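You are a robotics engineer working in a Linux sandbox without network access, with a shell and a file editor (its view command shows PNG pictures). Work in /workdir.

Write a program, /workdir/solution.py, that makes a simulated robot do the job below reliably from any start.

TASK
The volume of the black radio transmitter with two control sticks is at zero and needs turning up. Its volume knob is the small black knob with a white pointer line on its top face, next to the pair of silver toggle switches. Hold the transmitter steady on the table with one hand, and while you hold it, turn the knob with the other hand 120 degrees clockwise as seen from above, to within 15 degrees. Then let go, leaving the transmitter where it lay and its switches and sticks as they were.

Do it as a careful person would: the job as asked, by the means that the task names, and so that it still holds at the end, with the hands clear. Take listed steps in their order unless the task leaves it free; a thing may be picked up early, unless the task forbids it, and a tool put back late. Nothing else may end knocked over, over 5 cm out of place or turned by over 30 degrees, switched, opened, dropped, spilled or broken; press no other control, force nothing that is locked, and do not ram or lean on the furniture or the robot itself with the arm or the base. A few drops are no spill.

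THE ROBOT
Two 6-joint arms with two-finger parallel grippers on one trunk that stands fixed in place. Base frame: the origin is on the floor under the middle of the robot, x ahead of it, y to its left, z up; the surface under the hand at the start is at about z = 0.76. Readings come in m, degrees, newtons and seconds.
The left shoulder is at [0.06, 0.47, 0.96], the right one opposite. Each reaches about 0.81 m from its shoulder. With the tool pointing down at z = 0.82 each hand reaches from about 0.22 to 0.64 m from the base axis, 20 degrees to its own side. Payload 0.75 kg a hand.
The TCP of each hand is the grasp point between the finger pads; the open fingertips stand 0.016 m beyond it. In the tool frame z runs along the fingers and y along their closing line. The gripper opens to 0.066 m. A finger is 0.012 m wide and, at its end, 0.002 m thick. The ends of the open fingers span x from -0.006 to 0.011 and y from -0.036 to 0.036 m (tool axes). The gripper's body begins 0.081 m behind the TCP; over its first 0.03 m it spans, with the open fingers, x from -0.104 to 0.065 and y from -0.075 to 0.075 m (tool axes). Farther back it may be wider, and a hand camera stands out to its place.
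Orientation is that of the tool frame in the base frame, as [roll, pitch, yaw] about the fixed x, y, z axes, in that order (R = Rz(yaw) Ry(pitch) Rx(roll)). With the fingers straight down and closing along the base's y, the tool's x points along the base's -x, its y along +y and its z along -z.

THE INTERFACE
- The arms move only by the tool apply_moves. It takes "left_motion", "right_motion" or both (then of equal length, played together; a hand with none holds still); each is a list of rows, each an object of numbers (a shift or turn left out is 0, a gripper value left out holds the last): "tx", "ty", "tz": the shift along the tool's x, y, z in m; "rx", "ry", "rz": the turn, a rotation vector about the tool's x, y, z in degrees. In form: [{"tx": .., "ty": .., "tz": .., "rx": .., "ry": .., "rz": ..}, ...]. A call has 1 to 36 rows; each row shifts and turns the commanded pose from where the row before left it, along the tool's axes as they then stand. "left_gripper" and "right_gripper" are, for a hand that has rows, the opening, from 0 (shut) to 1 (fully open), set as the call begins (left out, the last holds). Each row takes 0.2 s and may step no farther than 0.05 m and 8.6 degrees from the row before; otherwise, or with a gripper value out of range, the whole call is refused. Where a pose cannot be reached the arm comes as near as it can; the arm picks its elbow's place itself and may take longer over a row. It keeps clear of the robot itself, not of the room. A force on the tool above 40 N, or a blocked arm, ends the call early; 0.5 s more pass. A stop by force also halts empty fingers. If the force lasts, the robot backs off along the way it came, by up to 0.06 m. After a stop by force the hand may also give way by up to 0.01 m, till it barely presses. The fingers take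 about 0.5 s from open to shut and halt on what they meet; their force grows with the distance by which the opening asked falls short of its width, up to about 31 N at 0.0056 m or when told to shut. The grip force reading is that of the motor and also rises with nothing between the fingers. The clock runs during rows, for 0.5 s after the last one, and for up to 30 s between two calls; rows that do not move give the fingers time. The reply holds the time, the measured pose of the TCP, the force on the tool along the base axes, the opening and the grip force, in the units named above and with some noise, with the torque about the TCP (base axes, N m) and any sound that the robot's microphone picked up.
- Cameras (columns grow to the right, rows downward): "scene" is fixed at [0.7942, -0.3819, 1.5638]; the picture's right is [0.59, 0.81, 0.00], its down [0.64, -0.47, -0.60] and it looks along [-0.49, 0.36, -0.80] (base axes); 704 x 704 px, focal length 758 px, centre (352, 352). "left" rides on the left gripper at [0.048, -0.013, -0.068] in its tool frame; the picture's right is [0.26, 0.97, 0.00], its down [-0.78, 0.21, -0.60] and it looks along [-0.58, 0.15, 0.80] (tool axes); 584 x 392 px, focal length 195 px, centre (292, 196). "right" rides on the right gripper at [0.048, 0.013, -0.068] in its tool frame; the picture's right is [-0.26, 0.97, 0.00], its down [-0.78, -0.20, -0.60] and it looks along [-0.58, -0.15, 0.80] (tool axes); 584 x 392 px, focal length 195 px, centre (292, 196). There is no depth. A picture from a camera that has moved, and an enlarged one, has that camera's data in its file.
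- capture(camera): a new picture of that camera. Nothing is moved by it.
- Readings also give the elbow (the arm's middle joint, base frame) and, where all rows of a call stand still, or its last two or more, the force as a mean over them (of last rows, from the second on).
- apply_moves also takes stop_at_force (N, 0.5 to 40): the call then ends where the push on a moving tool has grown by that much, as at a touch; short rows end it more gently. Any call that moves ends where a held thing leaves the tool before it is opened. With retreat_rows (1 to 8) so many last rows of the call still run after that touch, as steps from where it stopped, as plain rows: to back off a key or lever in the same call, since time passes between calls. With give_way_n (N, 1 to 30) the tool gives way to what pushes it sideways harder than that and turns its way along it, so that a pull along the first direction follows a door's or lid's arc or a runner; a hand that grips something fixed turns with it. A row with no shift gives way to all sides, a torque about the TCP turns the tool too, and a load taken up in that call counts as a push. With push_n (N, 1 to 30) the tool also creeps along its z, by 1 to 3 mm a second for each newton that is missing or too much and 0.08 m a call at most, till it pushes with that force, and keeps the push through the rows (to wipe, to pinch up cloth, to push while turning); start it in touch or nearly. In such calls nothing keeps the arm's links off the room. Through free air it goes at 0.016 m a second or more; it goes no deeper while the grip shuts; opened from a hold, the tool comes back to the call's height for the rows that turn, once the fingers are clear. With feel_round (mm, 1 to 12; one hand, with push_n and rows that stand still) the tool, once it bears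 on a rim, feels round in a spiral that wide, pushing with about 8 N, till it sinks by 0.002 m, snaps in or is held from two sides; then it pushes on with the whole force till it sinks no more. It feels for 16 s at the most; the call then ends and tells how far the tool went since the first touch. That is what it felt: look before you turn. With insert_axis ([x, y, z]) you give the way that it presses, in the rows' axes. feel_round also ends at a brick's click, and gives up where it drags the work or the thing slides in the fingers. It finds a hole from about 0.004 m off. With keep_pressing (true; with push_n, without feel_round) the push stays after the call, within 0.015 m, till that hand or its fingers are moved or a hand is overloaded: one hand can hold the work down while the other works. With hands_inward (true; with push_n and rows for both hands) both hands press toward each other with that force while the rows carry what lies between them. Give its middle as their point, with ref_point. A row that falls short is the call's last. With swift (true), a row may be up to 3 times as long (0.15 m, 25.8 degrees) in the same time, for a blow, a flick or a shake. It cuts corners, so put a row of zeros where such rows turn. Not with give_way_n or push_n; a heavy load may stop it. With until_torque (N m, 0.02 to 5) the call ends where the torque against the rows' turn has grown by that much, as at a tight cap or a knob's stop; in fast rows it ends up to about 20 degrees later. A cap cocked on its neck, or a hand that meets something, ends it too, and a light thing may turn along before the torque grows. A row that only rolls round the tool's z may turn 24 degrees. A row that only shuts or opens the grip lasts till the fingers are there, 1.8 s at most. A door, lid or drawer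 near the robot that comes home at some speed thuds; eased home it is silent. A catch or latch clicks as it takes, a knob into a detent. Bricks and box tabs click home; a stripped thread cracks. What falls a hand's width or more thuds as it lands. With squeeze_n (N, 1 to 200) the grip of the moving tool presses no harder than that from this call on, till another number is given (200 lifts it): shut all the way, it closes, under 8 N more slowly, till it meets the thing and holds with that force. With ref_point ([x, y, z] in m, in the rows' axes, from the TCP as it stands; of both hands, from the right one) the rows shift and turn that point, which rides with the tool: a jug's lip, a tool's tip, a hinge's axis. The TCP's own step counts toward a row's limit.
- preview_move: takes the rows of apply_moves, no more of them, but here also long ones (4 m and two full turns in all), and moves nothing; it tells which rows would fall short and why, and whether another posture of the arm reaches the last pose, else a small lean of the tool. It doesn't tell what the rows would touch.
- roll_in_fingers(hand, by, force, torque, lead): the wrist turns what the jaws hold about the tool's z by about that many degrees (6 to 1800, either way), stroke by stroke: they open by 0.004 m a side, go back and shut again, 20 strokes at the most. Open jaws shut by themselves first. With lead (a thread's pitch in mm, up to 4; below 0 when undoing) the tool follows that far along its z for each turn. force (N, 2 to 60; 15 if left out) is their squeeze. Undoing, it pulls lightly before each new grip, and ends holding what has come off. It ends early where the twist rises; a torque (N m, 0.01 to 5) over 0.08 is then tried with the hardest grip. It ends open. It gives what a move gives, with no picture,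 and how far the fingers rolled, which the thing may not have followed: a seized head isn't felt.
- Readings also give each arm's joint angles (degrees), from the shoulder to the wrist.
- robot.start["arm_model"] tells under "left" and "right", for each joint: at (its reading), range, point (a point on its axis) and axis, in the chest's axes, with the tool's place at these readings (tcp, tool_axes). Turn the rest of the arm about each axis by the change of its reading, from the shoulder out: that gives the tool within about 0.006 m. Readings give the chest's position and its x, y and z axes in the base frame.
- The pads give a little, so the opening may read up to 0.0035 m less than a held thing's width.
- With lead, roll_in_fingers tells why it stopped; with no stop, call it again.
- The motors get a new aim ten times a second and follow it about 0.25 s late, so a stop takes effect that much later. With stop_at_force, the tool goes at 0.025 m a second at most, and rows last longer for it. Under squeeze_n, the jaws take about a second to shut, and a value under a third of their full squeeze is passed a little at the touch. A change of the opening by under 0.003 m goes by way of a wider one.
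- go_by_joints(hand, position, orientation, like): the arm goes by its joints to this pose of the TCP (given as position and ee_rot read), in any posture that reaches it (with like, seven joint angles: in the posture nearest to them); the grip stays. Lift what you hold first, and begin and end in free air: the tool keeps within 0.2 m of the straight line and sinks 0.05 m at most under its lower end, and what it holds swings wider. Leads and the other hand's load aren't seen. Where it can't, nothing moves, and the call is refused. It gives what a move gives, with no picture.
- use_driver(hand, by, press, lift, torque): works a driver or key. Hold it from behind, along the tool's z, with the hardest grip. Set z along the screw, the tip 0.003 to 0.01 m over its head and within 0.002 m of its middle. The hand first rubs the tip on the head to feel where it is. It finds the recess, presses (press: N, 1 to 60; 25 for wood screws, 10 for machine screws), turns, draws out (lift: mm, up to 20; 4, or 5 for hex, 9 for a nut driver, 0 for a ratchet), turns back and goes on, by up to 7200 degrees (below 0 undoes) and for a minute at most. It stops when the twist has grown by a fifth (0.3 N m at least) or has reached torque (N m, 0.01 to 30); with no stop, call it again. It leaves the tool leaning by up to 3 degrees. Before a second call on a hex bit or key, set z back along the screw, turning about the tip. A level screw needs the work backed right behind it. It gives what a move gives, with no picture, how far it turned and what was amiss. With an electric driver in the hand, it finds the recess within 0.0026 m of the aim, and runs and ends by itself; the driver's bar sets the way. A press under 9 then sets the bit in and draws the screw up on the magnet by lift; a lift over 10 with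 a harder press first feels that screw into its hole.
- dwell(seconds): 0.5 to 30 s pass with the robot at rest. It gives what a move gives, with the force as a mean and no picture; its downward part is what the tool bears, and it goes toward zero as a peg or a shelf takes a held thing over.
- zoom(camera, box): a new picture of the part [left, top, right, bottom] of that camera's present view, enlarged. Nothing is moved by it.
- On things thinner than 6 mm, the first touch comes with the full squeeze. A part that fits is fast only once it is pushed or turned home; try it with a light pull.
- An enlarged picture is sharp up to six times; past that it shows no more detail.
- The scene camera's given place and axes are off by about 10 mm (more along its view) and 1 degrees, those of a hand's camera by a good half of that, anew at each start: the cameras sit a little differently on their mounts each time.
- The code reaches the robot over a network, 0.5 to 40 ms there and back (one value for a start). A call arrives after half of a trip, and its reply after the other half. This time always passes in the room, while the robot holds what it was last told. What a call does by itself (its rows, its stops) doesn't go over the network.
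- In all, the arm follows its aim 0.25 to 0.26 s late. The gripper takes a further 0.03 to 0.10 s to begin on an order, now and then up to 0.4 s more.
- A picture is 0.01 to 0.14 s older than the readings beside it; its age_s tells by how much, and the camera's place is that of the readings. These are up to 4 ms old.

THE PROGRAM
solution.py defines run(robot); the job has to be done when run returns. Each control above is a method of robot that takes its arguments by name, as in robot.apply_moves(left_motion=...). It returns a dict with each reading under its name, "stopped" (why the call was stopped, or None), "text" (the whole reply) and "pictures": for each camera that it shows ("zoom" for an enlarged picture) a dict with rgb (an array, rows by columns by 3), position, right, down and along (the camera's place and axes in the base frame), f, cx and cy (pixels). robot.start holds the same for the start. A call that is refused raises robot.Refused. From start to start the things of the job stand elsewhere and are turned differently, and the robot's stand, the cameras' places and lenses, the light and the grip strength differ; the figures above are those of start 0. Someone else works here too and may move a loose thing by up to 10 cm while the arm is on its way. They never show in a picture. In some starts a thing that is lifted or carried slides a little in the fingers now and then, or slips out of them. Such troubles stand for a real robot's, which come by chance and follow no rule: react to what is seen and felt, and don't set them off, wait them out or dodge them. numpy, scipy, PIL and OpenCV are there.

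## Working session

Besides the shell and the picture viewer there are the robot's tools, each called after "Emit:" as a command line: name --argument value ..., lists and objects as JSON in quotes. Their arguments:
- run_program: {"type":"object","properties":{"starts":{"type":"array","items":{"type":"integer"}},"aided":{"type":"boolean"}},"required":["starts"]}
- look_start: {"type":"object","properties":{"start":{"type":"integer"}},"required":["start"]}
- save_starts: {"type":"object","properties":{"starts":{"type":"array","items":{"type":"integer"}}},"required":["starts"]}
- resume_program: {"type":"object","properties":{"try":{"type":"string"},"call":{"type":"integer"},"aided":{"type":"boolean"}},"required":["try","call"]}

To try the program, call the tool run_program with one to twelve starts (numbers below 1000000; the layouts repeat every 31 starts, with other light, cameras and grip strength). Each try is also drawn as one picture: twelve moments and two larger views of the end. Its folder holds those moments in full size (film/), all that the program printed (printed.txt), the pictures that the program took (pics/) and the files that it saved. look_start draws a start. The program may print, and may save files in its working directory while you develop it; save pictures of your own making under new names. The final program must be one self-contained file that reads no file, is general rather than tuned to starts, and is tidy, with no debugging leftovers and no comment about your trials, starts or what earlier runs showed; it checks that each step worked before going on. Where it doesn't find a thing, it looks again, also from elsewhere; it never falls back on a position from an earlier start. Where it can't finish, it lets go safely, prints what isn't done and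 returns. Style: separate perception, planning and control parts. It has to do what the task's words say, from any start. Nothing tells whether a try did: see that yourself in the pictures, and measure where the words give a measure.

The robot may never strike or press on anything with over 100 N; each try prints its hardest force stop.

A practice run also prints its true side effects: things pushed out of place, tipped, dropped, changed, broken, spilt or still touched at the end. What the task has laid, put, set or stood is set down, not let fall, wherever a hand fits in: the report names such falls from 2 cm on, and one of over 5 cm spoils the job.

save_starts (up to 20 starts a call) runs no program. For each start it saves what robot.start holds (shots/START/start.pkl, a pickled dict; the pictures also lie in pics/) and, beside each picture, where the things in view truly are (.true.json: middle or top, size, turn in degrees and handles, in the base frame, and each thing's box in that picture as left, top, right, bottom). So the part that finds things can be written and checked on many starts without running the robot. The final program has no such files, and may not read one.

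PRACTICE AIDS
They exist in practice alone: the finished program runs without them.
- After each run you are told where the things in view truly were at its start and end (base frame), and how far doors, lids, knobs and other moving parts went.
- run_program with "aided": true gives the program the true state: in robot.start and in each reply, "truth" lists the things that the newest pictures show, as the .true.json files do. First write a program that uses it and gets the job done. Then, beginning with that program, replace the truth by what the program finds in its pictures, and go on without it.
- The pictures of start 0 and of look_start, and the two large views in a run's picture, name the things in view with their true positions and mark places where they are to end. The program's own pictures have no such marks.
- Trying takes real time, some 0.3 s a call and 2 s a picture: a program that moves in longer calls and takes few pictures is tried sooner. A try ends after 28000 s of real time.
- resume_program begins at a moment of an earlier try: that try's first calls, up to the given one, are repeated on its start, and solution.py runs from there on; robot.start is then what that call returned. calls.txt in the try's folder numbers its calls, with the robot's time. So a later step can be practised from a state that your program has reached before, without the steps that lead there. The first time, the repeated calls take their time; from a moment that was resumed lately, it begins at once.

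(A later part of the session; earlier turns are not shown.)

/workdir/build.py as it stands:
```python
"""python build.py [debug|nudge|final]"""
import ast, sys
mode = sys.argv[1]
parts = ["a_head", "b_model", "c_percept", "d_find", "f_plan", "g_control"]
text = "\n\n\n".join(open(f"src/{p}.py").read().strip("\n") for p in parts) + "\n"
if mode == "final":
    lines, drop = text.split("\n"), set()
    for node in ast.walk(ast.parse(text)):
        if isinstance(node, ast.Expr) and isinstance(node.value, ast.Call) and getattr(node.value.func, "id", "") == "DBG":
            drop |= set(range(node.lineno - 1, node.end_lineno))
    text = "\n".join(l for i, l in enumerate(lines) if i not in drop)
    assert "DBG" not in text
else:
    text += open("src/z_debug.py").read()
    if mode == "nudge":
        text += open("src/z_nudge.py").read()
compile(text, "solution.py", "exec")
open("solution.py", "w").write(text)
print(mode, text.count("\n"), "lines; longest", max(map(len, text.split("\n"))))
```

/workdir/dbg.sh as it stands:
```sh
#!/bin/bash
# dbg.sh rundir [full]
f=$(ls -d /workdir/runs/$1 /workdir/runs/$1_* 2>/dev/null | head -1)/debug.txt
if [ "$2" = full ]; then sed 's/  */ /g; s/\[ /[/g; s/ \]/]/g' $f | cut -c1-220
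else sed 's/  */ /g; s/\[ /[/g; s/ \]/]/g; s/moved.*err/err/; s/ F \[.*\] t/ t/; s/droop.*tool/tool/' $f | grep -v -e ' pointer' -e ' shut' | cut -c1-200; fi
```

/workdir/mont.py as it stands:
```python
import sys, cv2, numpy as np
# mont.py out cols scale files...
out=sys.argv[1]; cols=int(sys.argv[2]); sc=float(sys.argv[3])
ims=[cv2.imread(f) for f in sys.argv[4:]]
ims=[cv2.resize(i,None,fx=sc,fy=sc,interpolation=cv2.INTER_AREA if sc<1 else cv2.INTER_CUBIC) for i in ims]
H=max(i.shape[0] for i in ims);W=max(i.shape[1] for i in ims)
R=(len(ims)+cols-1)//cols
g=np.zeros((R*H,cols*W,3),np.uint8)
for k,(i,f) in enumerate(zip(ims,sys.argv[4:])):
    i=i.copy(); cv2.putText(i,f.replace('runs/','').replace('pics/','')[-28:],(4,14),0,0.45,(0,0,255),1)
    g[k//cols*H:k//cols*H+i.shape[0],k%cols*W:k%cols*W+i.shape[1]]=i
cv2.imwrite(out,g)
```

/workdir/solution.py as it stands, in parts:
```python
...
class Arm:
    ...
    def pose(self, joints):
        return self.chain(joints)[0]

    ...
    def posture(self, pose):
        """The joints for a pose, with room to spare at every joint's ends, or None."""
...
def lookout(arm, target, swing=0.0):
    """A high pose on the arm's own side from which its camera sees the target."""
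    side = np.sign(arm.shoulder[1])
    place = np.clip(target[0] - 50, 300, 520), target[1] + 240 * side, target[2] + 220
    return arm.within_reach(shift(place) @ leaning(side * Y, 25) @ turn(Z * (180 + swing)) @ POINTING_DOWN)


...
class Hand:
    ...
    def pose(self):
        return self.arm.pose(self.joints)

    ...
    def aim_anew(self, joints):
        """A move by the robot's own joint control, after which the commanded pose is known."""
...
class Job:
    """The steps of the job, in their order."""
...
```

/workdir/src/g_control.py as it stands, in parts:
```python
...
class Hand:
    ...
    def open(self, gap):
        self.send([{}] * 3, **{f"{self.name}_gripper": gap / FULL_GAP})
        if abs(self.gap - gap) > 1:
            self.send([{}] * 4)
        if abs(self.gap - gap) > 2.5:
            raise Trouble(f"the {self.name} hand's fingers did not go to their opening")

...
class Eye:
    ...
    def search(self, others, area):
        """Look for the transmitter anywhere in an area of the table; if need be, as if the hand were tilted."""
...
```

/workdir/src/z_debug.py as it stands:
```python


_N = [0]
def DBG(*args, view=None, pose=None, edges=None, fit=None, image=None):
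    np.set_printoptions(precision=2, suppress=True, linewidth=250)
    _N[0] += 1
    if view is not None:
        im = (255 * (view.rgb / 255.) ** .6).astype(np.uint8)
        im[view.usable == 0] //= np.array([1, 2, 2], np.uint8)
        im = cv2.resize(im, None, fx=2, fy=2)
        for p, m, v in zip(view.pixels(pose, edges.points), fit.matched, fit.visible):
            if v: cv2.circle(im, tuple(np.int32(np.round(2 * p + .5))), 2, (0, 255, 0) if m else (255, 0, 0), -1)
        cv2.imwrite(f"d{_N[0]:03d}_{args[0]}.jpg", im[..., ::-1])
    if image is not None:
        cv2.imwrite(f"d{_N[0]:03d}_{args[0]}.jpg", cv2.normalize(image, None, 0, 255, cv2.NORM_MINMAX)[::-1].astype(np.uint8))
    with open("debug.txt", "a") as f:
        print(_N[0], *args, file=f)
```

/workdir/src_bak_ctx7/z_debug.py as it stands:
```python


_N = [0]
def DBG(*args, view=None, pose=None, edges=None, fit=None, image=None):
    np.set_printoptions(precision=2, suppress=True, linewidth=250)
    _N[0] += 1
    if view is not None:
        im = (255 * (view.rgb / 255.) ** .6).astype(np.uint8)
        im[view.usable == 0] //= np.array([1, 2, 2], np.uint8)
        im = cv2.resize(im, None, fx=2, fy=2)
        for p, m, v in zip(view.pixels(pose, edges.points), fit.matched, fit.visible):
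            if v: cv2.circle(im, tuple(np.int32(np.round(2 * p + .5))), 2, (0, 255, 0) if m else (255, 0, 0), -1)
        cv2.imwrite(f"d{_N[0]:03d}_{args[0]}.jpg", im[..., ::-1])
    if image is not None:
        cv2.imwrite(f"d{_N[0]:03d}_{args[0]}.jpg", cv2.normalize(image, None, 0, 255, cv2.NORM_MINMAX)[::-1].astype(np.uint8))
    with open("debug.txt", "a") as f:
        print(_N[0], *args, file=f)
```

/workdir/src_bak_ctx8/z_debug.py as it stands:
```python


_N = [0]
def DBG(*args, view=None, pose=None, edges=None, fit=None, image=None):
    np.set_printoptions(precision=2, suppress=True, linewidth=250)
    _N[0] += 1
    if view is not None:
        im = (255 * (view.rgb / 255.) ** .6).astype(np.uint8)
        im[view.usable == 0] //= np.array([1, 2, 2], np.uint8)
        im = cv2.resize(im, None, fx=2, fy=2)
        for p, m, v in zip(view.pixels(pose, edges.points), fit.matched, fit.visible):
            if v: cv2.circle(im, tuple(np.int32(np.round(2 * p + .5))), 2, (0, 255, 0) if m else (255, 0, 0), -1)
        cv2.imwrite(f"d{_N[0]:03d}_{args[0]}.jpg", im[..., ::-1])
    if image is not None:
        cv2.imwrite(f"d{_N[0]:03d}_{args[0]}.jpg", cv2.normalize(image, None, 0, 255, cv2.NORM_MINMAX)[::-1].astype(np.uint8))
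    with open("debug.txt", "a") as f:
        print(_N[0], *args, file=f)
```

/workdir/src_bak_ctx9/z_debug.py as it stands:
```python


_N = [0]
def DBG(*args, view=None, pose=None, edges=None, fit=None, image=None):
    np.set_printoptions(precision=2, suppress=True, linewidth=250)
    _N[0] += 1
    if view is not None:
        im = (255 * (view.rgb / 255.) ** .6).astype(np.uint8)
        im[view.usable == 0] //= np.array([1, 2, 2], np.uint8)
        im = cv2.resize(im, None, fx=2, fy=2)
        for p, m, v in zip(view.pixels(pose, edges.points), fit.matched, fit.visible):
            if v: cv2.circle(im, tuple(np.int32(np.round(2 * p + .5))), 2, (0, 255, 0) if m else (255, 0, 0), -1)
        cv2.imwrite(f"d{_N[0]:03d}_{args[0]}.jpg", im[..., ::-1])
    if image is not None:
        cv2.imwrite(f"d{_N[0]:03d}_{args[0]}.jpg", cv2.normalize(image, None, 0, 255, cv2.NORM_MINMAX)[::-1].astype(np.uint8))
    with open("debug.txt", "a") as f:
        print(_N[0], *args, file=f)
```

```bash
cd /workdir && ./dbg.sh 031_start66 full | grep -v -e moved -e 'in place' -e 'held?' -e pic -e shut | head -90
```

```text
1 fingers 91 108
2 fingers 84 108
3 fit 391 504
4 fingers 108 108
5 fit 158 504
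6 fit 58 504
7 fit 60 504
8 fit 44 504
9 fit 422 504
10 left face [452.4 4.24 796.22] 55.0 change [-6.6 -21.76 -15.28] droop [-8. 2.12 0.] tool [189.68 178.08 221.56]
11 fingers 103 108
12 fit 426 504
13 right face [473.48 10.92 810.95] 62.5 change [-0.52 -3.08 -0.55] droop [-0.23 -0.29 0.] tool [-229.08 -52.96 203.83]
14 NUDGE {'n': 2, 'd': array([10., 59., 0.]), 'late': False, 'yaw': -9}
15 PLAN left lean 0.0 -17.000000000000004 [53.34 42.14 73.51 -6.95 69.64 -110.97] hold [-88.62 -57.04 -24.95] 31.47494888918549 31.0 [36.44 59.15 51.76 34.39 65.07 71.03]
17 fit 42 402
18 fit 55 463
19 fit 91 538
20 TROUBLE the right hand's camera does not see the transmitter where it was
22 fit 391 504
23 fit 429 504
24 left face [452.57 5.04 796.21] 55.2 change [2.57 -11.96 -15.29] droop [-8.01 2.05 0.] tool [189.85 178.77 224.]
25 fit 423 504
26 right face [473.55 9.69 811.45] 62.5 change [-3.45 -4.31 -0.05] droop [-0.42 -0.04 0.] tool [-229.08 -53.19 208.88]
27 PLAN left lean 3.99999999999995 -17.066083629481742 [57.51 51.52 55.09 -3.16 76.42 -99.52] hold [-88.36 -62.93 -25.] 0.0 29.0 [40.85 55.85 52.21 0.41 71.69 80.89]
29 fit 191 213
30 right face [475.03 4.66 811.3] 62.3 change [1.49 -5.03 -0.14] droop [-0.4 -0.42 0.] tool [-98.88 -54.06 125.61]
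32 fit 90 93
33 right face [475.67 4.74 811.5] 62.9 change [0.63 0.09 0.2] droop [-0.43 -0.46 0.] tool [-89.59 -60.9 42.8]
35 fit 82 90
36 right face [473.99 3.99 811.79] 64.1 change [-1.68 -0.75 0.29] droop [-0.46 -0.47 0.] tool [-88.98 -62.93 6.95]
45 fit 83 333
46 fit 79 390
47 TROUBLE the left hand's camera does not see the transmitter where it was
53 fit 391 504
54 fit 413 504
55 left face [452.63 4.46 796.] 54.9 change [2.63 -12.54 -15.5] droop [-7.98 2.08 0.] tool [190. 181.25 229.52]
56 fit 420 504
57 right face [473.34 9.09 811.73] 62.0 change [-3.66 -1.91 0.23] droop [-0.49 0.05 0.] tool [-228.42 -54.66 213.56]
58 PLAN left lean 7.999999999999981 162.73373058441902 [55.99 49.04 59.88 0.01 71.43 77.82] hold [-88.36 -62.93 -25.] 0.0 29.0 [40.87 55.37 53.12 0.4 71.16 81.39]
60 fit 88 95
61 right face [476.39 5.83 811.38] 61.9 change [3.05 -3.27 -0.35] droop [0.14 -0.95 0.] tool [-98.31 -52.45 127.87]
63 fit 104 107
64 right face [475.72 4.65 811.62] 62.2 change [-0.67 -1.17 0.24] droop [0.07 -0.98 0.] tool [-87.04 -63.45 47.91]
66 fit 82 90
67 right face [473.9 3.75 811.92] 63.5 change [-1.81 -0.9 0.3] droop [0.04 -1. 0.] tool [-89.19 -62.08 6.53]
76 fit 60 390
77 fit 60 390
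78 TROUBLE the left hand's camera does not see the transmitter where it was
84 fit 404 504
85 fit 417 504
86 left face [452.01 4.29 797.58] 54.8 change [-0.99 -12.71 -13.92] droop [-7.9 2.42 0.] tool [189.19 180.54 232.4]
87 fit 422 504
88 right face [472.97 8.93 811.91] 62.1 change [-7.03 -5.07 0.41] droop [-0.38 0.06 0.] tool [-229.07 -53.96 215.03]
89 PLAN left lean 3.99999999999995 -17.06632579626599 [57.65 51.12 55.6 -3.42 76.04 -99.68] hold [-88.36 -62.93 -25.] 0.0 29.0 [40.9 55.36 53.09 0.31 71.25 81.31]
91 fit 89 95
92 right face [476.72 5.66 811.84] 62.2 change [3.75 -3.27 -0.07] droop [0.21 -1.12 0.] tool [-99.12 -52.23 129.15]
94 fit 97 100
95 right face [475.33 4.76 812.01] 62.4 change [-1.39 -0.9 0.17] droop [0.2 -1.17 0.] tool [-87.05 -63.66 45.3]
97 fit 86 90
98 right face [473.52 4.18 812.28] 63.7 change [-1.81 -0.58 0.27] droop [0.17 -1.18 0.] tool [-87.08 -63.09 13.53]
109 fit 82 358
110 fit 73 390
111 TROUBLE the left hand's camera does not see the transmitter where it was
117 fit 382 504
118 fit 426 504
119 left face [452.75 3.66 796.4] 54.6 change [2.75 -13.34 -15.1] droop [-7.9 2.09 0.] tool [190.06 182.23 232.23]
120 fit 425 504
121 right face [472.41 7.97 812.35] 61.7 change [-7.59 -9.03 0.85] droop [-0.39 0.05 0.] tool [-226.94 -55.45 216.63]
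122 PLAN left lean 7.999999999999981 162.7330709688614 [55.99 49.06 59.76 0.05 71.46 77.58] hold [-88.36 -62.93 -25.] 0.0 29.0 [40.9 54.88 53.96 0.33 70.86 81.71]
124 fit 77 84
125 right face [476.14 4.67 811.56] 61.6 change [3.73 -3.3 -0.79] droop [0.25 -1.09 0.] tool [-98.67 -54.17 128.33]
127 fit 99 104
128 right face [475.35 3.71 811.78] 61.8 change [-0.79 -0.97 0.22] droop [0.17 -1.12 0.] tool [-86.51 -63.13 44.09]
130 fit 78 89
131 right face [473.67 2.59 812.06] 63.2 change [-1.69 -1.12 0.28] droop [0.14 -1.14 0.] tool [-89.54 -61.63 8.68]
141 fit 69 291
142 fit 60 395
143 TROUBLE the left hand's camera does not see the transmitter where it was
```

```bash
cd /workdir && ./dbg.sh 028_start35 full | grep -e 'left face' | head -5; for r in runs/028_* runs/029_*; do python - "$r" <<'EOF'
import sys,re,numpy as np
L=open(sys.argv[1]+'/debug.txt').read().splitlines()
turner=[l.split()[2] for l in L if ' PLAN ' in l][0]
out=[]
for n in ('left','right'):
    F=[l for l in L if f' {n} face ' in l]
    g=lambda l,k: np.array(re.search(k+r' \[([^\]]*)\]',l).group(1).split(),float)
    h=lambda l: float(re.search(r'\] +(-?[\d.]+) change',l).group(1))
    out.append(f"{n}{'T' if n==turner else 'H'} d={np.round(g(F[1],'change'))} dyaw={h(F[1])-h(F[0]):.1f} droop0={np.round(g(F[0],'droop')[:2],1)} droop1={np.round(g(F[1],'droop')[:2],1)}")
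print(sys.argv[1][5:],' | '.join(out))
EOF
done; python mont.py m1.png 2 0.55 runs/031_start66/d045_fit.jpg runs/031_start66/d046_fit.jpg runs/031_start66/d076_fit.jpg runs/031_start66/d077_fit.jpg
```

```text
10 left face [455.54 5.07 797.23] 55.2 change [-9.46 -17.93 -14.27] droop [-7.83 2.71 0.] tool [171.7 155.51 228.95]
34 left face [482.54 -0.43 805.07] 56.3 change [27. -5.5 7.84] droop [-5.48 6.14 0.] tool [-52.32 104.33 113.19]
37 left face [481.71 -1.57 806.09] 55.0 change [-0.83 -1.14 1.02] droop [-5.76 5.87 0.] tool [-44.15 76.76 39.02]
43 left face [481.5 -1.46 806.07] 55.0 change [-0.22 0.11 -0.03] droop [-5.8 5.83 0.] tool [-43.83 77.29 30.11]
49 left face [481.65 -1.98 806.08] 54.7 change [0.15 -0.51 0.01] droop [-5.74 5.8 0.] tool [-43.41 78.13 19.73]
028_start35 leftT d=[27. -6.  8.] dyaw=1.1 droop0=[-7.8  2.7] droop1=[-5.5  6.1] | rightH d=[ 3. -5.  0.] dyaw=-0.3 droop0=[-0.5 -0.4] droop1=[-0.7 -0.7]
028_start44 leftT d=[-8. -1. -1.] dyaw=-0.7 droop0=[ 1.8 -0.3] droop1=[ 1.8 -0.8] | rightH d=[ 4. -5.  0.] dyaw=-0.4 droop0=[-0.5 -1.1] droop1=[-0.8 -1.2]
028_start48 leftT d=[1. 4. 0.] dyaw=0.7 droop0=[-1.9 -1.3] droop1=[-1.4 -0.4] | rightH d=[ 2. -3. -1.] dyaw=-0.4 droop0=[-0.5 -1. ] droop1=[-0.7 -1.7]
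028_start50 leftT d=[ 3.  2. -1.] dyaw=-0.3 droop0=[ 0.8 -0.8] droop1=[ 0.3 -1.3] | rightH d=[ 6. -3.  1.] dyaw=0.3 droop0=[0.8 2. ] droop1=[0.6 1.4]
028_start54 leftH d=[-17.  -2.  -4.] dyaw=-0.7 droop0=[ 5.5 -3.1] droop1=[ 5.2 -3.7] | rightT d=[5. 1. 3.] dyaw=0.0 droop0=[1.3 0.5] droop1=[0.9 1.3]
028_start56 leftT d=[-8. -4. -4.] dyaw=-1.0 droop0=[3.8 1.5] droop1=[ 4.1 -0.9] | rightH d=[-10.   6.  -1.] dyaw=0.0 droop0=[ 1. -1.] droop1=[ 1.9 -0.5]
028_start59 leftT d=[19.  3.  1.] dyaw=1.4 droop0=[-2.4 -0.4] droop1=[-2.4 -0.2] | rightH d=[-2. -0.  0.] dyaw=0.1 droop0=[-0.3 -2. ] droop1=[-0.3 -2.4]
028_start60 leftH d=[ 8. -1.  5.] dyaw=0.3 droop0=[-3.6  0.7] droop1=[-2.5  1.7] | rightT d=[ 7. -4. -0.] dyaw=-1.0 droop0=[ 0.7 -1.5] droop1=[ 1.8 -0.9]
029_start102 leftH d=[ 6. -5. -0.] dyaw=-0.3 droop0=[-3.4 -0.3] droop1=[-3.3 -0.3] | rightT d=[-2. -1.  0.] dyaw=-0.4 droop0=[-0.3 -0.1] droop1=[-0.4 -0.4]
029_start113 leftT d=[20. -2.  5.] dyaw=0.9 droop0=[-4.6  0.4] droop1=[-3.4  3.2] | rightH d=[-2.  1. -1.] dyaw=0.7 droop0=[-0.4  2.3] droop1=[-1.7  1.1]
029_start114 leftT d=[-3.  4. -2.] dyaw=-0.9 droop0=[ 0.6 -3.2] droop1=[-0.7 -2.9] | rightH d=[14. -7.  0.] dyaw=-0.5 droop0=[2.4 3.8] droop1=[2.3 4.4]
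029_start139 leftT d=[-13. -11.  -1.] dyaw=-0.9 droop0=[-0.1  3. ] droop1=[2.5 2.6] | rightH d=[-1. -2.  2.] dyaw=-0.6 droop0=[-0.2  2.6] droop1=[0.3 1.8]
029_start140 leftT d=[16.  5. -1.] dyaw=0.6 droop0=[-2.3 -3. ] droop1=[-3.7 -2.4] | rightH d=[3. 2. 5.] dyaw=0.9 droop0=[4.2 2.4] droop1=[3.3 3.4]
029_start150 leftT d=[ 16. -13.   4.] dyaw=-1.2 droop0=[-3.2  2.8] droop1=[-0.3  3.1] | rightH d=[4. 1. 1.] dyaw=-0.4 droop0=[-1.  -1.2] droop1=[-1. -1.]
029_start151 leftH d=[-6. -4. -2.] dyaw=-0.4 droop0=[-1.1 -2.8] droop1=[ 0.4 -2.9] | rightT d=[6. 5. 5.] dyaw=0.7 droop0=[4.1 1.6] droop1=[3.2 3.8]
029_start93 leftH d=[-9. -6.  3.] dyaw=-0.7 droop0=[-2.3  1.1] droop1=[-1.   1.4] | rightT d=[-2. -3. -4.] dyaw=-0.3 droop0=[-1.8 -1.4] droop1=[-1.1 -1.1]
029_start94 leftT d=[-5. -4. -0.] dyaw=0.6 droop0=[-1.4 -2.2] droop1=[-2.2  0.7] | rightH d=[-7. -3. -5.] dyaw=0.8 droop0=[-0.   0.4] droop1=[ 1.1 -1.3]
029_start99 leftH d=[-8. -6.  2.] dyaw=-0.4 droop0=[0.6 1.4] droop1=[1.6 1.5] | rightT d=[ 6.  8. -2.] dyaw=1.2 droop0=[-2.   3.5] droop1=[-1.2  2.1]
```

View /workdir/m1.png

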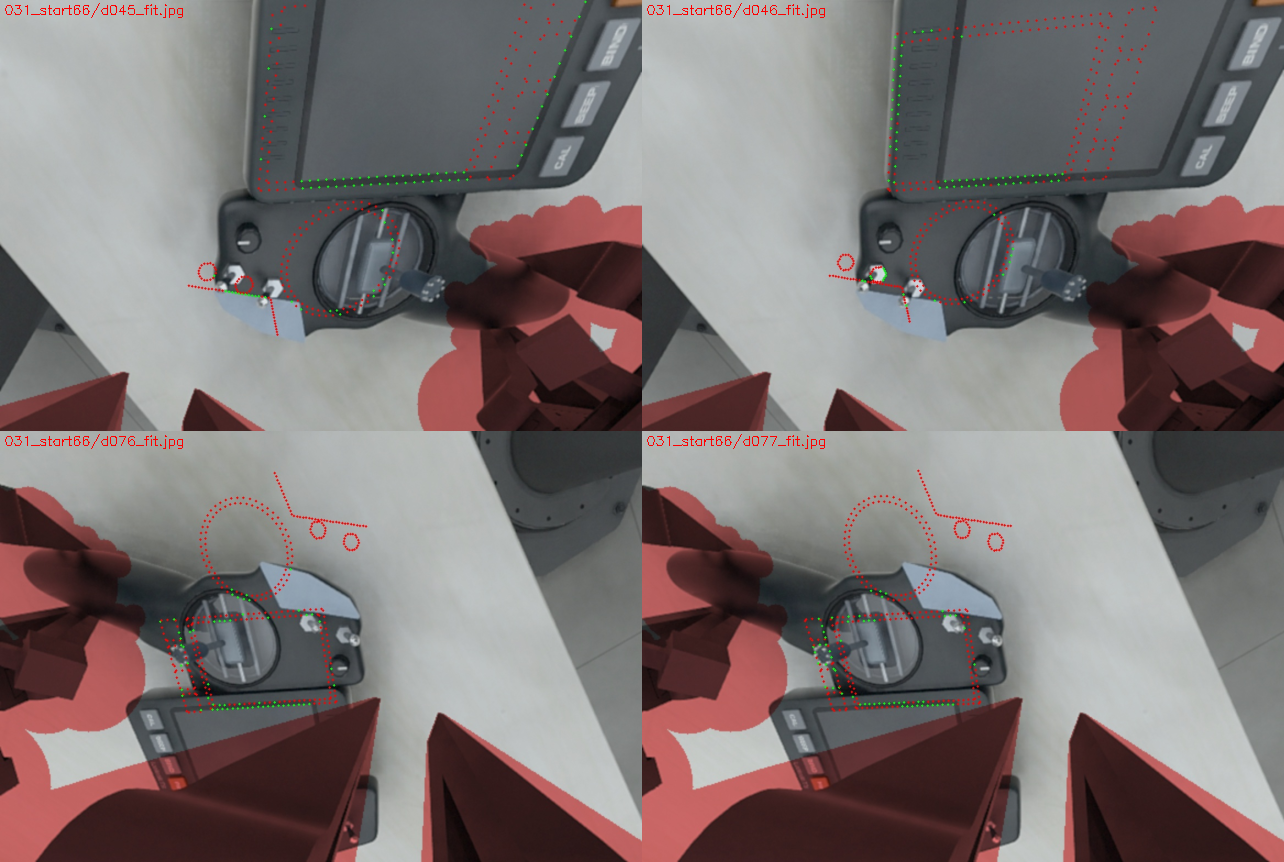

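```bash
cd /workdir && ./dbg.sh 031_start133 full | grep -v -e ' fit ' -e ridge -e pic -e 'in place' | sed 's/miss.*err/err/; s/droop.*tool/tool/' | cut -c1-190 | sed -n 1,120p
```

```text
1 fingers 94 108
2 fingers 105 108
4 fingers 101 108
6 left face [449.27 180.17 808.75] 147.7 change [5.27 -37.83 -2.75] tool [191.28 -171.69 214.08]
8 right face [454.21 178.48 810.38] 147.0 change [-4.79 -3.52 -1.12] tool [-61.87 233.94 196.92]
9 PLAN right lean 27.999999999999996 -26.206637776138848 [54.97 58.1 44.26 0.47 49.19 132.78] hold [88.36 -62.93 -25.] 0.0 29.0 [29.91 27.82 107.76 -3.8 46.28 102.92]
10 left moved [37.32 17.63 -8.26 -27.7 -13.05 112.24] err [1.17 -0.76 1.3] F [-3.1, 1.0, -4.2] t 27.6
12 left face [455.14 175.06 809.23] 146.8 change [5.87 -5.11 0.48] tool [95.61 -62.65 125.82]
13 NUDGE {'n': 2, 'd': array([43., 11., 0.]), 'late': True, 'yaw': 1}
14 left moved [-3.76 13.21 -3.61 -0.43 -9.65 -3.02] err [-0.12 0.4 2.23] F [-0.5, 0.4, -1.6] t 31.9
16 TROUBLE the left hand's camera does not see the transmitter where it was
17 left moved [0. 0. 0. 0. 0. 0.] err [0.47 -0.11 0.1] F [2.7, -0.1, -2.9] t 33.4
18 left moved [0.32 -3.92 -4.16 0.21 8.08 -0.16] err [-0.64 0.12 1.47] F [4.2, -2.3, -0.1] t 37.2
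19 left moved [3.49 -8.47 7.3 0.19 1.88 3.4] err [2.41 -1.31 4.32] F [3.2, -2.1, 1.3] t 39.0
20 left moved [-37.22 -17.34 9.01 27.49 13.07 -112.3] err [-0.44 1.33 4.75] F [1.2, -0.4, 0.9] t 43.2
23 left face [449.61 180.67 808.68] 147.8 change [-0.39 -1.33 -2.82] tool [192.79 -171.56 219.22]
25 right face [453.92 178.14 810.15] 146.9 change [-2.08 -3.86 -1.35] tool [-62.79 234.79 203.49]
26 PLAN right lean 27.999999999999996 -21.440835972413783 [50.73 62.28 36.15 16.62 57.35 118.84] hold [87.04 -57.07 -25.] 0.0 29.0 [30.69 27.97 107.5 -3.84 46.47 -76.13]
27 left moved [38.11 18.58 -8.38 -27.45 -13.02 -66.92] err [-0.29 0.13 -0.02] F [-0.6, -0.1, -1.3] t 66.1
29 left face [451.41 177.31 810.26] 147.2 change [1.81 -3.36 1.58] tool [91.36 -57.83 123.41]
30 left moved [0.07 5.92 7.95 -0.34 -16.66 0.45] err [1.4 -1.68 -0.38] F [4.5, -3.3, -0.9] t 70.4
32 left face [449.22 175.83 810.42] 147.0 change [-2.19 -1.49 0.16] tool [84.08 -58.63 44.46]
33 left moved [0.2 3.3 2.79 -0.32 -6.49 0.44] err [1.26 -0.64 1.09] F [6.4, -3.3, 0.4] t 72.8
35 left face [448.99 175.41 810.3] 146.8 change [-0.23 -0.41 -0.12] tool [85.84 -57.43 11.21]
36 left moved [-0.1 4.66 1.04 0.02 -5.43 -0.08] err [-0.88 1.25 1.15] F [-3.8, 2.5, -1.1] t 75.1
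37 shut 25.9 25.9 17.3
39 left moved [0. 0.72 0. -0. -0. 0.] err [1.97 -1.05 4.99] F [-6.6, 2.4, 2.9] t 79.6
41 held? 4.991257424002924 [-6.6, 2.4, 2.9]
43 right moved [4.02 25.94 -26.18 -2.15 -8.24 61.09] err [0.4 0.33 1.94] F [-4.9, -5.5, -2.0] t 84.5
45 right face [453.25 179.24 811.17] 147.3 change [-0.67 1.1 1.02] tool [-50.79 112.85 117.68]
46 right moved [-0.04 9.82 -3.28 1.5 -6.21 -2.71] err [0.1 -1.15 -1.62] F [16.9, 18.7, 2.0] t 89.4
48 right face [454.11 178.96 811.58] 147.1 change [0.86 -0.28 0.41] tool [-52.39 94.53 34.73]
50 POINTER 92.0 0.0
51 line up [-0.1 1. -2.04]
52 right moved [0.21 2.94 -4.13 -0.07 1.23 0.43] err [-1.67 -0.1 3.65] F [-14.2, -15.4, -0.6] t 91.4
54 right face [454.11 178.82 811.36] 147.1 change [0. -0.14 -0.23] tool [-48.71 89.19 30.05]
56 POINTER 91.0 0.5
57 line up [1.39 0.82 3.89]
58 right moved [-0.16 0.9 -1.06 0.11 0.41 0.16] err [-0.53 -0.44 -0.47] F [-17.5, -22.1, -1.8] t 93.3
60 right face [454.05 178.87 811.64] 147.1 change [-0.06 0.05 0.28] tool [-49.98 89. 25.42]
62 POINTER 89.0 2.0
63 line up [0.12 0.73 -0.79]
64 right moved [0.16 2.3 -2.9 0.06 0.33 0.2] err [1.78 -1.88 0.19] F [8.2, 8.7, 3.0] t 95.2
66 right face [454.76 179.43 811.43] 147.3 change [0.71 0.56 -0.21] tool [-50.3 85.6 17.74]
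68 POINTER 91.0 0.0
69 line up [-2.12 1.51 0.42]
70 right moved [0.1 1.15 -2.26 0.08 1.4 0.15] err [2.16 -0.19 3.83] F [-24.2, -29.4, -0.2] t 97.0
71 right moved [0.11 0.52 -0.43 0.08 0.49 0.25] err [2.21 -0.02 -0.06] F [24.4, 28.2, 3.0] t 98.3
72 right moved [0.12 -0.21 0.34 0.08 0.17 0.25] err [0.25 -1.23 0.08] F [-2.7, -3.1, 2.5] t 99.7
73 right moved [0.06 0.25 -0.43 0.07 0.06 0.25] err [0.12 -0.09 0.21] F [-16.2, -19.1, -0.7] t 101.0
75 right face [455.48 180.72 811.53] 147.5 change [0.72 1.29 0.11] tool [-48.12 85.72 17.44]
77 POINTER 91.0 0.0
78 line up [0.05 1.68 0.1]
79 right moved [-0.11 1.16 -2.29 0.25 1.3 -0.09] err [0.16 -0.2 -0.23] F [23.1, 24.5, 6.3] t 103.0
81 right face [455.74 180.99 811.15] 147.6 change [0.26 0.27 -0.39] tool [-48.4 84.49 17.5]
83 POINTER 89.0 2.0
84 line up [-0.12 0.43 0.18]
86 right face [455.67 180.94 810.76] 147.6 change [-0.07 -0.05 -0.39] tool [-46.34 84.28 19.19]
88 POINTER 91.0 0.0
89 line up [1.95 0.23 1.88]
90 right moved [-0.16 0.61 -0.91 -0.1 0.49 -0.1] err [-0.47 1.16 1.38] F [-3.9, -4.3, -0.3] t 106.4
91 right moved [-0.06 0.15 -0.13 -0.2 0.24 0.2] err [0.82 0.93 4.73] F [6.7, 7.4, 3.4] t 108.0
92 right moved [-0.05 0.03 0.8 0.3 -0.51 -0.1] err [0.5 0.43 3.89] F [-22.8, -26.7, 0.9] t 109.4
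93 right moved [0.05 0.15 0.38 -0.1 -0.35 0.1] err [0.97 0.8 1.] F [10.2, 11.0, 4.0] t 110.7
94 right moved [0.05 0.04 -0.01 -0.2 0.36 0.1] err [0.45 0.52 3.84] F [-24.6, -30.2, 1.4] t 112.1
96 right face [455.82 181.45 811.21] 148.0 change [0.15 0.51 0.45] tool [-48. 84.15 20.74]
98 POINTER 89.0 2.0
99 line up [0.29 0.05 3.44]
100 right moved [0. 0.85 -1.16 -0.21 0.64 0.08] err [0.24 0.39 1.27] F [10.0, 11.0, 2.4] t 114.0
101 HELD UP stopped in row 4 (right hand): the force on the tool passed its limit at 40 N (the readings are from after the stop); the commanded pose is now the measured one ['left_joint angl
102 right moved [-0.03 0.31 -0.51 0.07 0.45 0.08] err [0.44 0.33 0.78] F [-7.3, -9.6, 0.1] t 117.3
104 right face [456.14 181.62 811.29] 147.8 change [0.32 0.17 0.08] tool [-48.47 83.72 18.04]
106 POINTER 91.0 0.0
107 line up [-0.21 -0.35 0.72]
108 held? 4.973250028577581 [-4.7, 2.5, -0.7]
110 shut 11.0 11.0 13.4
111 HELD UP stopped in row 4 (right hand): the force on the tool passed its limit at 40 N (the readings are from after the stop); the commanded pose is now the measured one ['left_joint angl
112 TROUBLE a move was held up (stopped in row 4 (right hand): the force on the tool passed its limit at 40 N (the readings are from after the stop); the commanded pose is now the measured o
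113 right moved [0. 0. 0. 0. 0. 0.] err [0.02 -0.07 -0.01] F [-2.0, -2.2, 0.7] t 124.4
114 HELD UP stopped in row 4 (right hand): the force on the tool passed its limit at 40 N (the readings are from after the stop); the commanded pose is now the measured one ['left_joint angl
115 HELD UP stopped in row 4 (right hand): the force on the tool passed its limit at 40 N (the readings are from after the stop); the commanded pose is now the measured one ['left_joint angl
116 right moved [0.03 -12.95 7.65 -1.42 4.33 -11.2] err [0.28 1.13 -10.76] F [19.8, 23.5, 3.2] t 131.7
117 right moved [-4.1 -27.48 27.65 2.4 7.54 -61.3] err [-0.98 0.46 4.37] F [10.1, 9.0, 6.3] t 134.8
118 left moved [0. 0. 0. 0. 0. 0.] err [0. 0. 0.] F [0.1, -0.9, -0.3] t 136.9
119 left moved [0.36 -6.54 -1.28 0.52 7.81 -0.39] err [0.33 0.39 -0.08] F [0.6, -0.3, -2.5] t 140.9
120 left moved [-0.46 -7.37 -10.12 0.57 20.78 -1.] err [-0.1 -1.02 -3.49] F [-0.1, 0.5, -2.3] t 143.0
121 left moved [-38.28 -18.91 8.13 27.52 13.47 67.] err [-2.09 1.37 2.9] F [-2.2, -0.7, -1.4] t 148.2
124 left face [449.61 182.19 808.85] 148.2 change [17.61 -23.81 -2.65] tool [192.87 -172.5 220.83]
126 right face [454.41 178.71 809.52] 147.3 change [-1.59 -3.29 -1.98] tool [-59.8 235.83 211.19]
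127 PLAN right lean 27.999999999999996 161.07889047052097 [55.12 58.69 43.14 0.68 49.8 -55.33] hold [-88.36 -62.93 -25.] 0.0 29.0 [30.34 59.42 45.65 -2.72 76.87 76.52]
128 left moved [38.37 51.13 -61.98 -27.34 8.29 87.3] err [-0.53 0.41 -2.1] F [8.1, -3.5, 3.0] t 175.4
130 left face [451.82 177.95 809.82] 148.7 change [2.21 -4.24 0.96] tool [-58.99 -64.38 121.94]
131 left moved [0.34 8.59 -1.5 -0.43 -9.62 1.28] err [-0.41 0.5 -1.74] F [7.6, -5.7, 1.3] t 180.0
133 left face [452.39 177.77 810.16] 148.5 change [0.57 -0.18 0.34] tool [-86.94 -63.3 42.92]
134 left moved [0.05 2.48 1.56 -0.07 -3.86 0.18] err [-0.09 -1.1 -1.32] F [10.2, -5.4, 0.2] t 182.4
136 left face [452.79 177.55 810.42] 148.7 change [0.4 -0.22 0.26] tool [-88.62 -61.61 8.42]
137 left moved [-0.07 2.51 1.62 -0.24 -4.09 0.3] err [-1.5 0.05 -2.77] F [1.6, -0.9, 0.7] t 185.0
138 shut 25.8 25.8 16.9
140 left moved [0. 0.5 0. -0. -0. 0.] err [1.62 -0.84 4.85] F [-28.0, 17.1, 2.8] t 189.6
142 held? 4.854592996828387 [-28.0, 17.1, 2.8]
144 right moved [8.53 26.05 -25.62 -17.2 -12.19 -114.41] err [-1.35 0.88 -8.56] F [0.1, -1.3, -2.0] t 196.4
146 right face [453.73 180.23 810.09] 147.5 change [-0.68 1.52 0.57] tool [-41.02 103.78 108.39]
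147 right moved [-0.11 5.53 3.36 0.33 -9.75 -0.48] err [-1.63 -2.13 -6.31] F [8.0, 12.8, -0.4] t 201.4
149 right face [454.25 179.4 811.18] 147.4 change [0.52 -0.82 1.09] tool [-40.92 96.16 30.11]
151 POINTER 62.0 29.0
152 line up [1.19 2.31 -7.46]
153 right moved [0.11 -0.18 -0.96 -0.86 0.69 0.85] err [-0.38 -0.76 -3.03] F [14.0, 20.9, 0.5] t 203.2
155 right face [454.28 179.61 810.65] 147.4 change [0.03 0.2 -0.53] tool [-42.22 94.93 35.02]
157 POINTER 60.0 31.0
158 line up [-0.32 1.07 -2.54]
159 right moved [-0.03 2.37 -2.96 0.23 0.27 -0.11] err [0.71 0.41 -4.97] F [11.5, 14.5, -0.2] t 205.1
161 right face [454.54 179.54 810.53] 147.3 change [0.26 -0.06 -0.12] tool [-42.35 87.64 22.08]
163 POINTER 61.0 30.0
164 line up [-0.25 -0.55 -4.91]
165 right moved [-0.05 -1.06 1.32 0.28 -0.8 -0.19] err [-0.41 -0.44 -4.7] F [6.1, 8.4, -2.0] t 207.0
166 right moved [-0.01 -0.49 0.17 -0.01 -0.08 0.01] err [-0.1 -0.55 -3.97] F [4.0, 4.6, -1.9] t 208.3
167 right moved [-0.02 -0.42 0.16 0.19 -0.08 0.01] err [-0.85 0.1 -2.69] F [8.3, 12.7, -2.4] t 209.7
168 right moved [-0.04 -0.21 -0.06 -0.11 0.1 0.11] err [-0.81 -0.19 -2.53] F [14.0, 22.1, -0.2] t 211.1
169 right moved [-0.04 -0.06 -0.35 -0.01 0.32 0.11] err [0.42 -0.07 -0.88] F [15.1, 22.6, 0.5] t 212.4
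171 right face [454.79 179.44 810.84] 147.3 change [0.25 -0.11 0.31] tool [-42.28 88.2 25.73]
```

```bash
cd /workdir && ls runs/031_start125/pics/*right*.json; for f in runs/031_start125/pics/*right*.json runs/029_start94/pics/0[01]*right*.json; do cat $f; echo; done; cat runs/031_start125/calls.txt | head -13
```

```text
runs/031_start125/pics/000_right.json
runs/031_start125/pics/011_right.json
runs/031_start125/pics/029_right.json
runs/031_start125/pics/041_right.json
{"position": [0.2432, 0.0228, 1.1122], "right": [0.2531, 0.9674, -0.0133], "down": [0.779, -0.1957, 0.5958], "along": [0.5737, -0.1612, -0.8031], "f": 195.4, "cx": 292.0, "cy": 196.0, "age_s": 0.016}
{"position": [0.2696, 0.0121, 1.1255], "right": [0.2032, 0.973, 0.1093], "down": [0.8293, -0.2304, 0.5091], "along": [0.5205, -0.0128, -0.8537], "f": 195.4, "cx": 292.0, "cy": 196.0, "age_s": 0.021}
{"position": [0.2711, 0.0132, 1.1228], "right": [0.2038, 0.9728, 0.1102], "down": [0.8297, -0.2314, 0.5081], "along": [0.5197, -0.0121, -0.8543], "f": 195.4, "cx": 292.0, "cy": 196.0, "age_s": 0.042}
{"position": [0.2711, 0.0134, 1.1222], "right": [0.2036, 0.973, 0.1092], "down": [0.8301, -0.2307, 0.5076], "along": [0.5191, -0.0127, -0.8547], "f": 195.4, "cx": 292.0, "cy": 196.0, "age_s": 0.026}
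{"position": [0.2421, -0.0063, 1.1129], "right": [0.2558, 0.9665, -0.0171], "down": [0.7801, -0.196, 0.5941], "along": [0.5709, -0.1654, -0.8041], "f": 195.4, "cx": 292.0, "cy": 196.0, "age_s": 0.04}
{"position": [0.2538, -0.0655, 1.0813], "right": [0.2601, 0.8916, 0.3705], "down": [0.7877, -0.4179, 0.4528], "along": [0.5585, 0.174, -0.8111], "f": 195.4, "cx": 292.0, "cy": 196.0, "age_s": 0.021}
1 1.2 s apply_moves
2 1.2 s zoom
3 2.7 s apply_moves
4 2.8 s zoom
5 3.1 s capture
6 8.0 s go_by_joints
7 9.4 s go_by_joints
8 9.5 s capture
9 10.8 s zoom
10 12.3 s capture
11 13.5 s zoom
12 28.6 s apply_moves
13 33.8 s apply_moves
```

```bash
cd /workdir && python build.py debug && cat >> solution.py <<'EOF'


def run(robot):
    job = Job(robot)
    hand = job.hands["right"]
    print("start", hand.joints, hand.pose[:3, 3])
    joints = hand.arm.posture(lookout(hand.arm, np.array([341, 210, 811.5]), 0))
    print("want", joints, hand.arm.pose(joints)[:3, 3])
    hand.aim_anew(joints)
    print(job.link.readings["text"])
    print("got", hand.joints, hand.pose[:3, 3])
EOF
```

```text
debug 1264 lines; longest 169
```

Emit:
resume_program --try "031_start125" --call 6

```text
start 125: the program crashed; ended at 8 s after 0 calls; force stops 0; side effects: none; picture: runs/032_start125/film.png
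truly, at the start (base frame, m): radio transmitter middle [0.336, 0.206, 0.786], turned -164.0 degrees; transmitter volume knob middle [0.4, 0.144, 0.815], turned to 0.0 degrees (shut 0.0, open 240.0); transmitter backlight switch middle [0.3, 0.122, 0.82], turned to -22.0 degrees (shut -22.0, open 22.0); pitch stick middle [0.285, 0.165, 0.83], turned to 0.0 degrees (shut 0.0, open 25.0); roll gimbal middle [0.285, 0.165, 0.811], turned to -0.0 degrees (shut 0.0, open 25.0); transmitter arm switch middle [0.416, 0.141, 0.82], turned to -22.0 degrees (shut -22.0, open 22.0); transmitter mode switch middle [0.417, 0.158, 0.82], turned to -22.0 degrees (shut -22.0, open 22.0); throttle stick middle [0.397, 0.206, 0.828], turned to -25.0 degrees (shut -25.0, open 25.0); transmitter power button middle [0.311, 0.223, 0.816], slid to -0.0 (shut 0.0, open 0.001); transmitter calibrate button middle [0.351, 0.234, 0.816], slid to -0.0 (shut 0.0, open 0.001); transmitter bind button middle [0.325, 0.227, 0.816], slid to -0.0 (shut 0.0, open 0.001); yaw gimbal middle [0.399, 0.197, 0.811], turned to 0.0 degrees (shut 0.0, open 25.0); transmitter beeper button middle [0.338, 0.23, 0.816], slid to -0.0 (shut 0.0, open 0.001)
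truly, at the end (base frame, m): radio transmitter middle [0.336, 0.206, 0.786], turned -164.0 degrees; transmitter volume knob middle [0.4, 0.144, 0.815], turned to 0.0 degrees (shut 0.0, open 240.0); transmitter backlight switch middle [0.3, 0.122, 0.82], turned to -22.0 degrees (shut -22.0, open 22.0); pitch stick middle [0.285, 0.165, 0.83], turned to 0.0 degrees (shut 0.0, open 25.0); transmitter arm switch middle [0.416, 0.141, 0.82], turned to -22.0 degrees (shut -22.0, open 22.0); roll gimbal middle [0.285, 0.165, 0.811], turned to -0.0 degrees (shut 0.0, open 25.0); transmitter mode switch middle [0.417, 0.158, 0.82], turned to -22.0 degrees (shut -22.0, open 22.0); throttle stick middle [0.397, 0.206, 0.828], turned to -25.0 degrees (shut -25.0, open 25.0); transmitter calibrate button middle [0.351, 0.234, 0.816], slid to -0.0 (shut 0.0, open 0.001); yaw gimbal middle [0.399, 0.197, 0.811], turned to 0.0 degrees (shut 0.0, open 25.0); transmitter power button middle [0.311, 0.223, 0.816], slid to -0.0 (shut 0.0, open 0.001); transmitter bind button middle [0.325, 0.227, 0.816], slid to -0.0 (shut 0.0, open 0.001); transmitter beeper button middle [0.338, 0.23, 0.816], slid to -0.0 (shut 0.0, open 0.001)
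truly, parts that move: transmitter volume knob turns from 0 (shut) to 240 (open) degrees: 0 at the start, 0 to 0 on the way, 0 at the end; transmitter backlight switch turns from -22 (shut) to 22 (open) degrees: -22 at the start, -22 to -22 on the way, -22 at the end; pitch stick turns from 0 (shut) to 25 (open) degrees: 0 at the start, 0 to 0 on the way, 0 at the end; roll gimbal turns from 0 (shut) to 25 (open) degrees: -0 at the start, -0 to -0 on the way, -0 at the end; transmitter arm switch turns from -22 (shut) to 22 (open) degrees: -22 at the start, -22 to -22 on the way, -22 at the end; transmitter mode switch turns from -22 (shut) to 22 (open) degrees: -22 at the start, -22 to -22 on the way, -22 at the end; throttle stick turns from -25 (shut) to 25 (open) degrees: -25 at the start, -25 to -25 on the way, -25 at the end; transmitter power button slides from 0 (shut) to 1 (open) mm: -0 at the start, -0 to -0 on the way, -0 at the end
Traceback (most recent call last):
  File "solution.py", line 1268, in run
    job = Job(robot)
  File "solution.py", line 1023, in __init__
    self.eyes = {name: Eye(hand) for name, hand in self.hands.items()}
                       ~~~^^^^^^
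  File "solution.py", line 949, in __init__
    self.wide = View(self.link.start["pictures"][self.name])
                     ~~~~~~~~~~~~~~~~~~~~~~~~~~~^^^^^^^^^^^
KeyError: 'left'
```

```bash
cd /workdir && python build.py debug && cat >> solution.py <<'EOF'


def run(robot):
    np.set_printoptions(precision=1, suppress=True)
    job = Job(robot)
    for name in ("left", "right"):
        hand = job.hands[name]
        print("start", hand.joints, hand.pose[:3, 3])
        joints = hand.arm.posture(lookout(hand.arm, np.array([341, 210, 811.5]), 0))
        print("want", joints, hand.arm.pose(joints)[:3, 3])
        hand.aim_anew(joints)
        print("got", hand.joints, hand.pose[:3, 3])
    print(job.link.readings["text"])
    print(hand.arm.low, hand.arm.high)
EOF
```

```text
debug 1264 lines; longest 169
```

Emit:
run_program --starts '[125]'

```text
start 125: the program ran to its end; ended at 4 s after 2 calls; force stops 0; side effects: none; picture: runs/033_start125/film.png
truly, at the start (base frame, m): radio transmitter middle [0.336, 0.206, 0.786], turned -164.0 degrees; transmitter volume knob middle [0.4, 0.144, 0.815], turned to 0.0 degrees (shut 0.0, open 240.0); transmitter backlight switch middle [0.3, 0.122, 0.82], turned to -22.0 degrees (shut -22.0, open 22.0); pitch stick middle [0.285, 0.165, 0.83], turned to 0.0 degrees (shut 0.0, open 25.0); roll gimbal middle [0.285, 0.165, 0.811], turned to -0.0 degrees (shut 0.0, open 25.0); transmitter arm switch middle [0.416, 0.141, 0.82], turned to -22.0 degrees (shut -22.0, open 22.0); transmitter mode switch middle [0.417, 0.158, 0.82], turned to -22.0 degrees (shut -22.0, open 22.0); throttle stick middle [0.397, 0.206, 0.828], turned to -25.0 degrees (shut -25.0, open 25.0); transmitter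 power button middle [0.311, 0.223, 0.816], slid to -0.0 (shut 0.0, open 0.001); transmitter calibrate button middle [0.351, 0.234, 0.816], slid to -0.0 (shut 0.0, open 0.001); transmitter bind button middle [0.325, 0.227, 0.816], slid to -0.0 (shut 0.0, open 0.001); yaw gimbal middle [0.399, 0.197, 0.811], turned to 0.0 degrees (shut 0.0, open 25.0); transmitter beeper button middle [0.338, 0.23, 0.816], slid to -0.0 (shut 0.0, open 0.001)
truly, at the end (base frame, m): radio transmitter middle [0.336, 0.206, 0.786], turned -164.0 degrees; transmitter volume knob middle [0.4, 0.144, 0.815], turned to 0.0 degrees (shut 0.0, open 240.0); transmitter backlight switch middle [0.3, 0.122, 0.82], turned to -22.0 degrees (shut -22.0, open 22.0); pitch stick middle [0.285, 0.165, 0.83], turned to 0.0 degrees (shut 0.0, open 25.0); transmitter arm switch middle [0.416, 0.141, 0.82], turned to -22.0 degrees (shut -22.0, open 22.0); roll gimbal middle [0.285, 0.165, 0.811], turned to -0.0 degrees (shut 0.0, open 25.0); transmitter mode switch middle [0.417, 0.158, 0.82], turned to -22.0 degrees (shut -22.0, open 22.0); transmitter calibrate button middle [0.351, 0.234, 0.816], slid to -0.0 (shut 0.0, open 0.001); transmitter beeper button middle [0.338, 0.23, 0.816], slid to -0.0 (shut 0.0, open 0.001); throttle stick middle [0.397, 0.206, 0.828], turned to -25.0 degrees (shut -25.0, open 25.0); transmitter bind button middle [0.325, 0.227, 0.816], slid to -0.0 (shut 0.0, open 0.001); transmitter power button middle [0.311, 0.223, 0.816], slid to -0.0 (shut 0.0, open 0.001); yaw gimbal middle [0.399, 0.197, 0.811], turned to 0.0 degrees (shut 0.0, open 25.0); field monitor middle [0.461, 0.806, 0.822], turned -77.0 degrees
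truly, parts that move: transmitter volume knob turns from 0 (shut) to 240 (open) degrees: 0 at the start, 0 to 0 on the way, 0 at the end; transmitter backlight switch turns from -22 (shut) to 22 (open) degrees: -22 at the start, -22 to -22 on the way, -22 at the end; pitch stick turns from 0 (shut) to 25 (open) degrees: 0 at the start, 0 to 0 on the way, 0 at the end; roll gimbal turns from 0 (shut) to 25 (open) degrees: -0 at the start, -0 to -0 on the way, -0 at the end; transmitter arm switch turns from -22 (shut) to 22 (open) degrees: -22 at the start, -22 to -22 on the way, -22 at the end; transmitter mode switch turns from -22 (shut) to 22 (open) degrees: -22 at the start, -22 to -22 on the way, -22 at the end; throttle stick turns from -25 (shut) to 25 (open) degrees: -25 at the start, -25 to -25 on the way, -25 at the end; transmitter power button slides from 0 (shut) to 1 (open) mm: -0 at the start, -0 to -0 on the way, -0 at the end
start [11.1  3.  82.7 -0.  95.  11. ] [ 425.1  398.6 1078.9]
want [-15.1 -20.1 119.6  24.1  87.7 -17.6] [ 300.   450.  1031.5]
got [-14.7 -18.7 119.3  23.5  87.8 -17.5] [ 301.7  450.9 1026.7]
start [ 64.4  51.2  10.4   0.1 119.2  64.3] [ 289.4   10.2 1044.3]
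want [56.  13.9 80.7 15.2 65.  52. ] [ 300.   -30.  1031.5]
got [ 59.5  55.    1.9   9.9 118.5  61.5] [ 311.    15.6 1049.7]
time: 3.7
left_position: [0.3011, 0.4508, 1.026]
left_ee_rot: [-155.0, -1.4, 179.7]
left_force: [11.7, 2.6, 3.7]
left_moment: [0.01, 0.32, -0.16]
left_finger_gap: 0.0661
left_grasp_force: 0.1
left_joint angles: [-14.8, -18.8, 0.0, 119.6, 23.7, 87.8, -17.6]
left_elbow: [0.019, 0.4596, 1.263]
right_position: [0.311, 0.0156, 1.0497]
right_ee_rot: [171.7, -4.9, -176.6]
right_force: [7.8, 15.2, 13.9]
right_moment: [-0.23, 0.01, -0.01]
right_finger_gap: 0.0659
right_grasp_force: 0.0
right_joint angles: [59.5, 55.1, 0.0, 1.9, 9.9, 118.5, 61.5]
right_elbow: [0.1993, -0.2302, 1.0821]
chest position: [0.0001, -0.0001, 0.9599]
chest axes: [[1.0, 0.0, 0.0], [0.0, 1.0, 0.0], [0.0, 0.0, 1.0]]
[-175. -104.    2. -175. -105. -175.] [175.  70. 178. 175. 126. 175.]
```

Emit:
save_starts --starts '[125,156,187,218,249,200,201,202,203,204,205,206,207,208,209,210,211,212,213,214]'

```text
shots/125: start.pkl, pics/000_scene.true.json, pics/000_right.true.json, pics/000_left.true.json
shots/156: start.pkl, pics/000_scene.true.json, pics/000_right.true.json, pics/000_left.true.json
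shots/187: start.pkl, pics/000_scene.true.json, pics/000_right.true.json, pics/000_left.true.json
shots/218: start.pkl, pics/000_scene.true.json, pics/000_right.true.json, pics/000_left.true.json
shots/249: start.pkl, pics/000_scene.true.json, pics/000_right.true.json, pics/000_left.true.json
shots/200: start.pkl, pics/000_scene.true.json, pics/000_right.true.json, pics/000_left.true.json
shots/201: start.pkl, pics/000_scene.true.json, pics/000_right.true.json, pics/000_left.true.json
shots/202: start.pkl, pics/000_scene.true.json, pics/000_right.true.json, pics/000_left.true.json
shots/203: start.pkl, pics/000_scene.true.json, pics/000_right.true.json, pics/000_left.true.json
shots/204: start.pkl, pics/000_scene.true.json, pics/000_right.true.json, pics/000_left.true.json
shots/205: start.pkl, pics/000_scene.true.json, pics/000_right.true.json, pics/000_left.true.json
shots/206: start.pkl, pics/000_scene.true.json, pics/000_right.true.json, pics/000_left.true.json
shots/207: start.pkl, pics/000_scene.true.json, pics/000_right.true.json, pics/000_left.true.json
shots/208: start.pkl, pics/000_scene.true.json, pics/000_right.true.json, pics/000_left.true.json
shots/209: start.pkl, pics/000_scene.true.json, pics/000_right.true.json, pics/000_left.true.json
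shots/210: start.pkl, pics/000_scene.true.json, pics/000_right.true.json, pics/000_left.true.json
shots/211: start.pkl, pics/000_scene.true.json, pics/000_right.true.json, pics/000_left.true.json
shots/212: start.pkl, pics/000_scene.true.json, pics/000_right.true.json, pics/000_left.true.json
shots/213: start.pkl, pics/000_scene.true.json, pics/000_right.true.json, pics/000_left.true.json
shots/214: start.pkl, pics/000_scene.true.json, pics/000_right.true.json, pics/000_left.true.json
```

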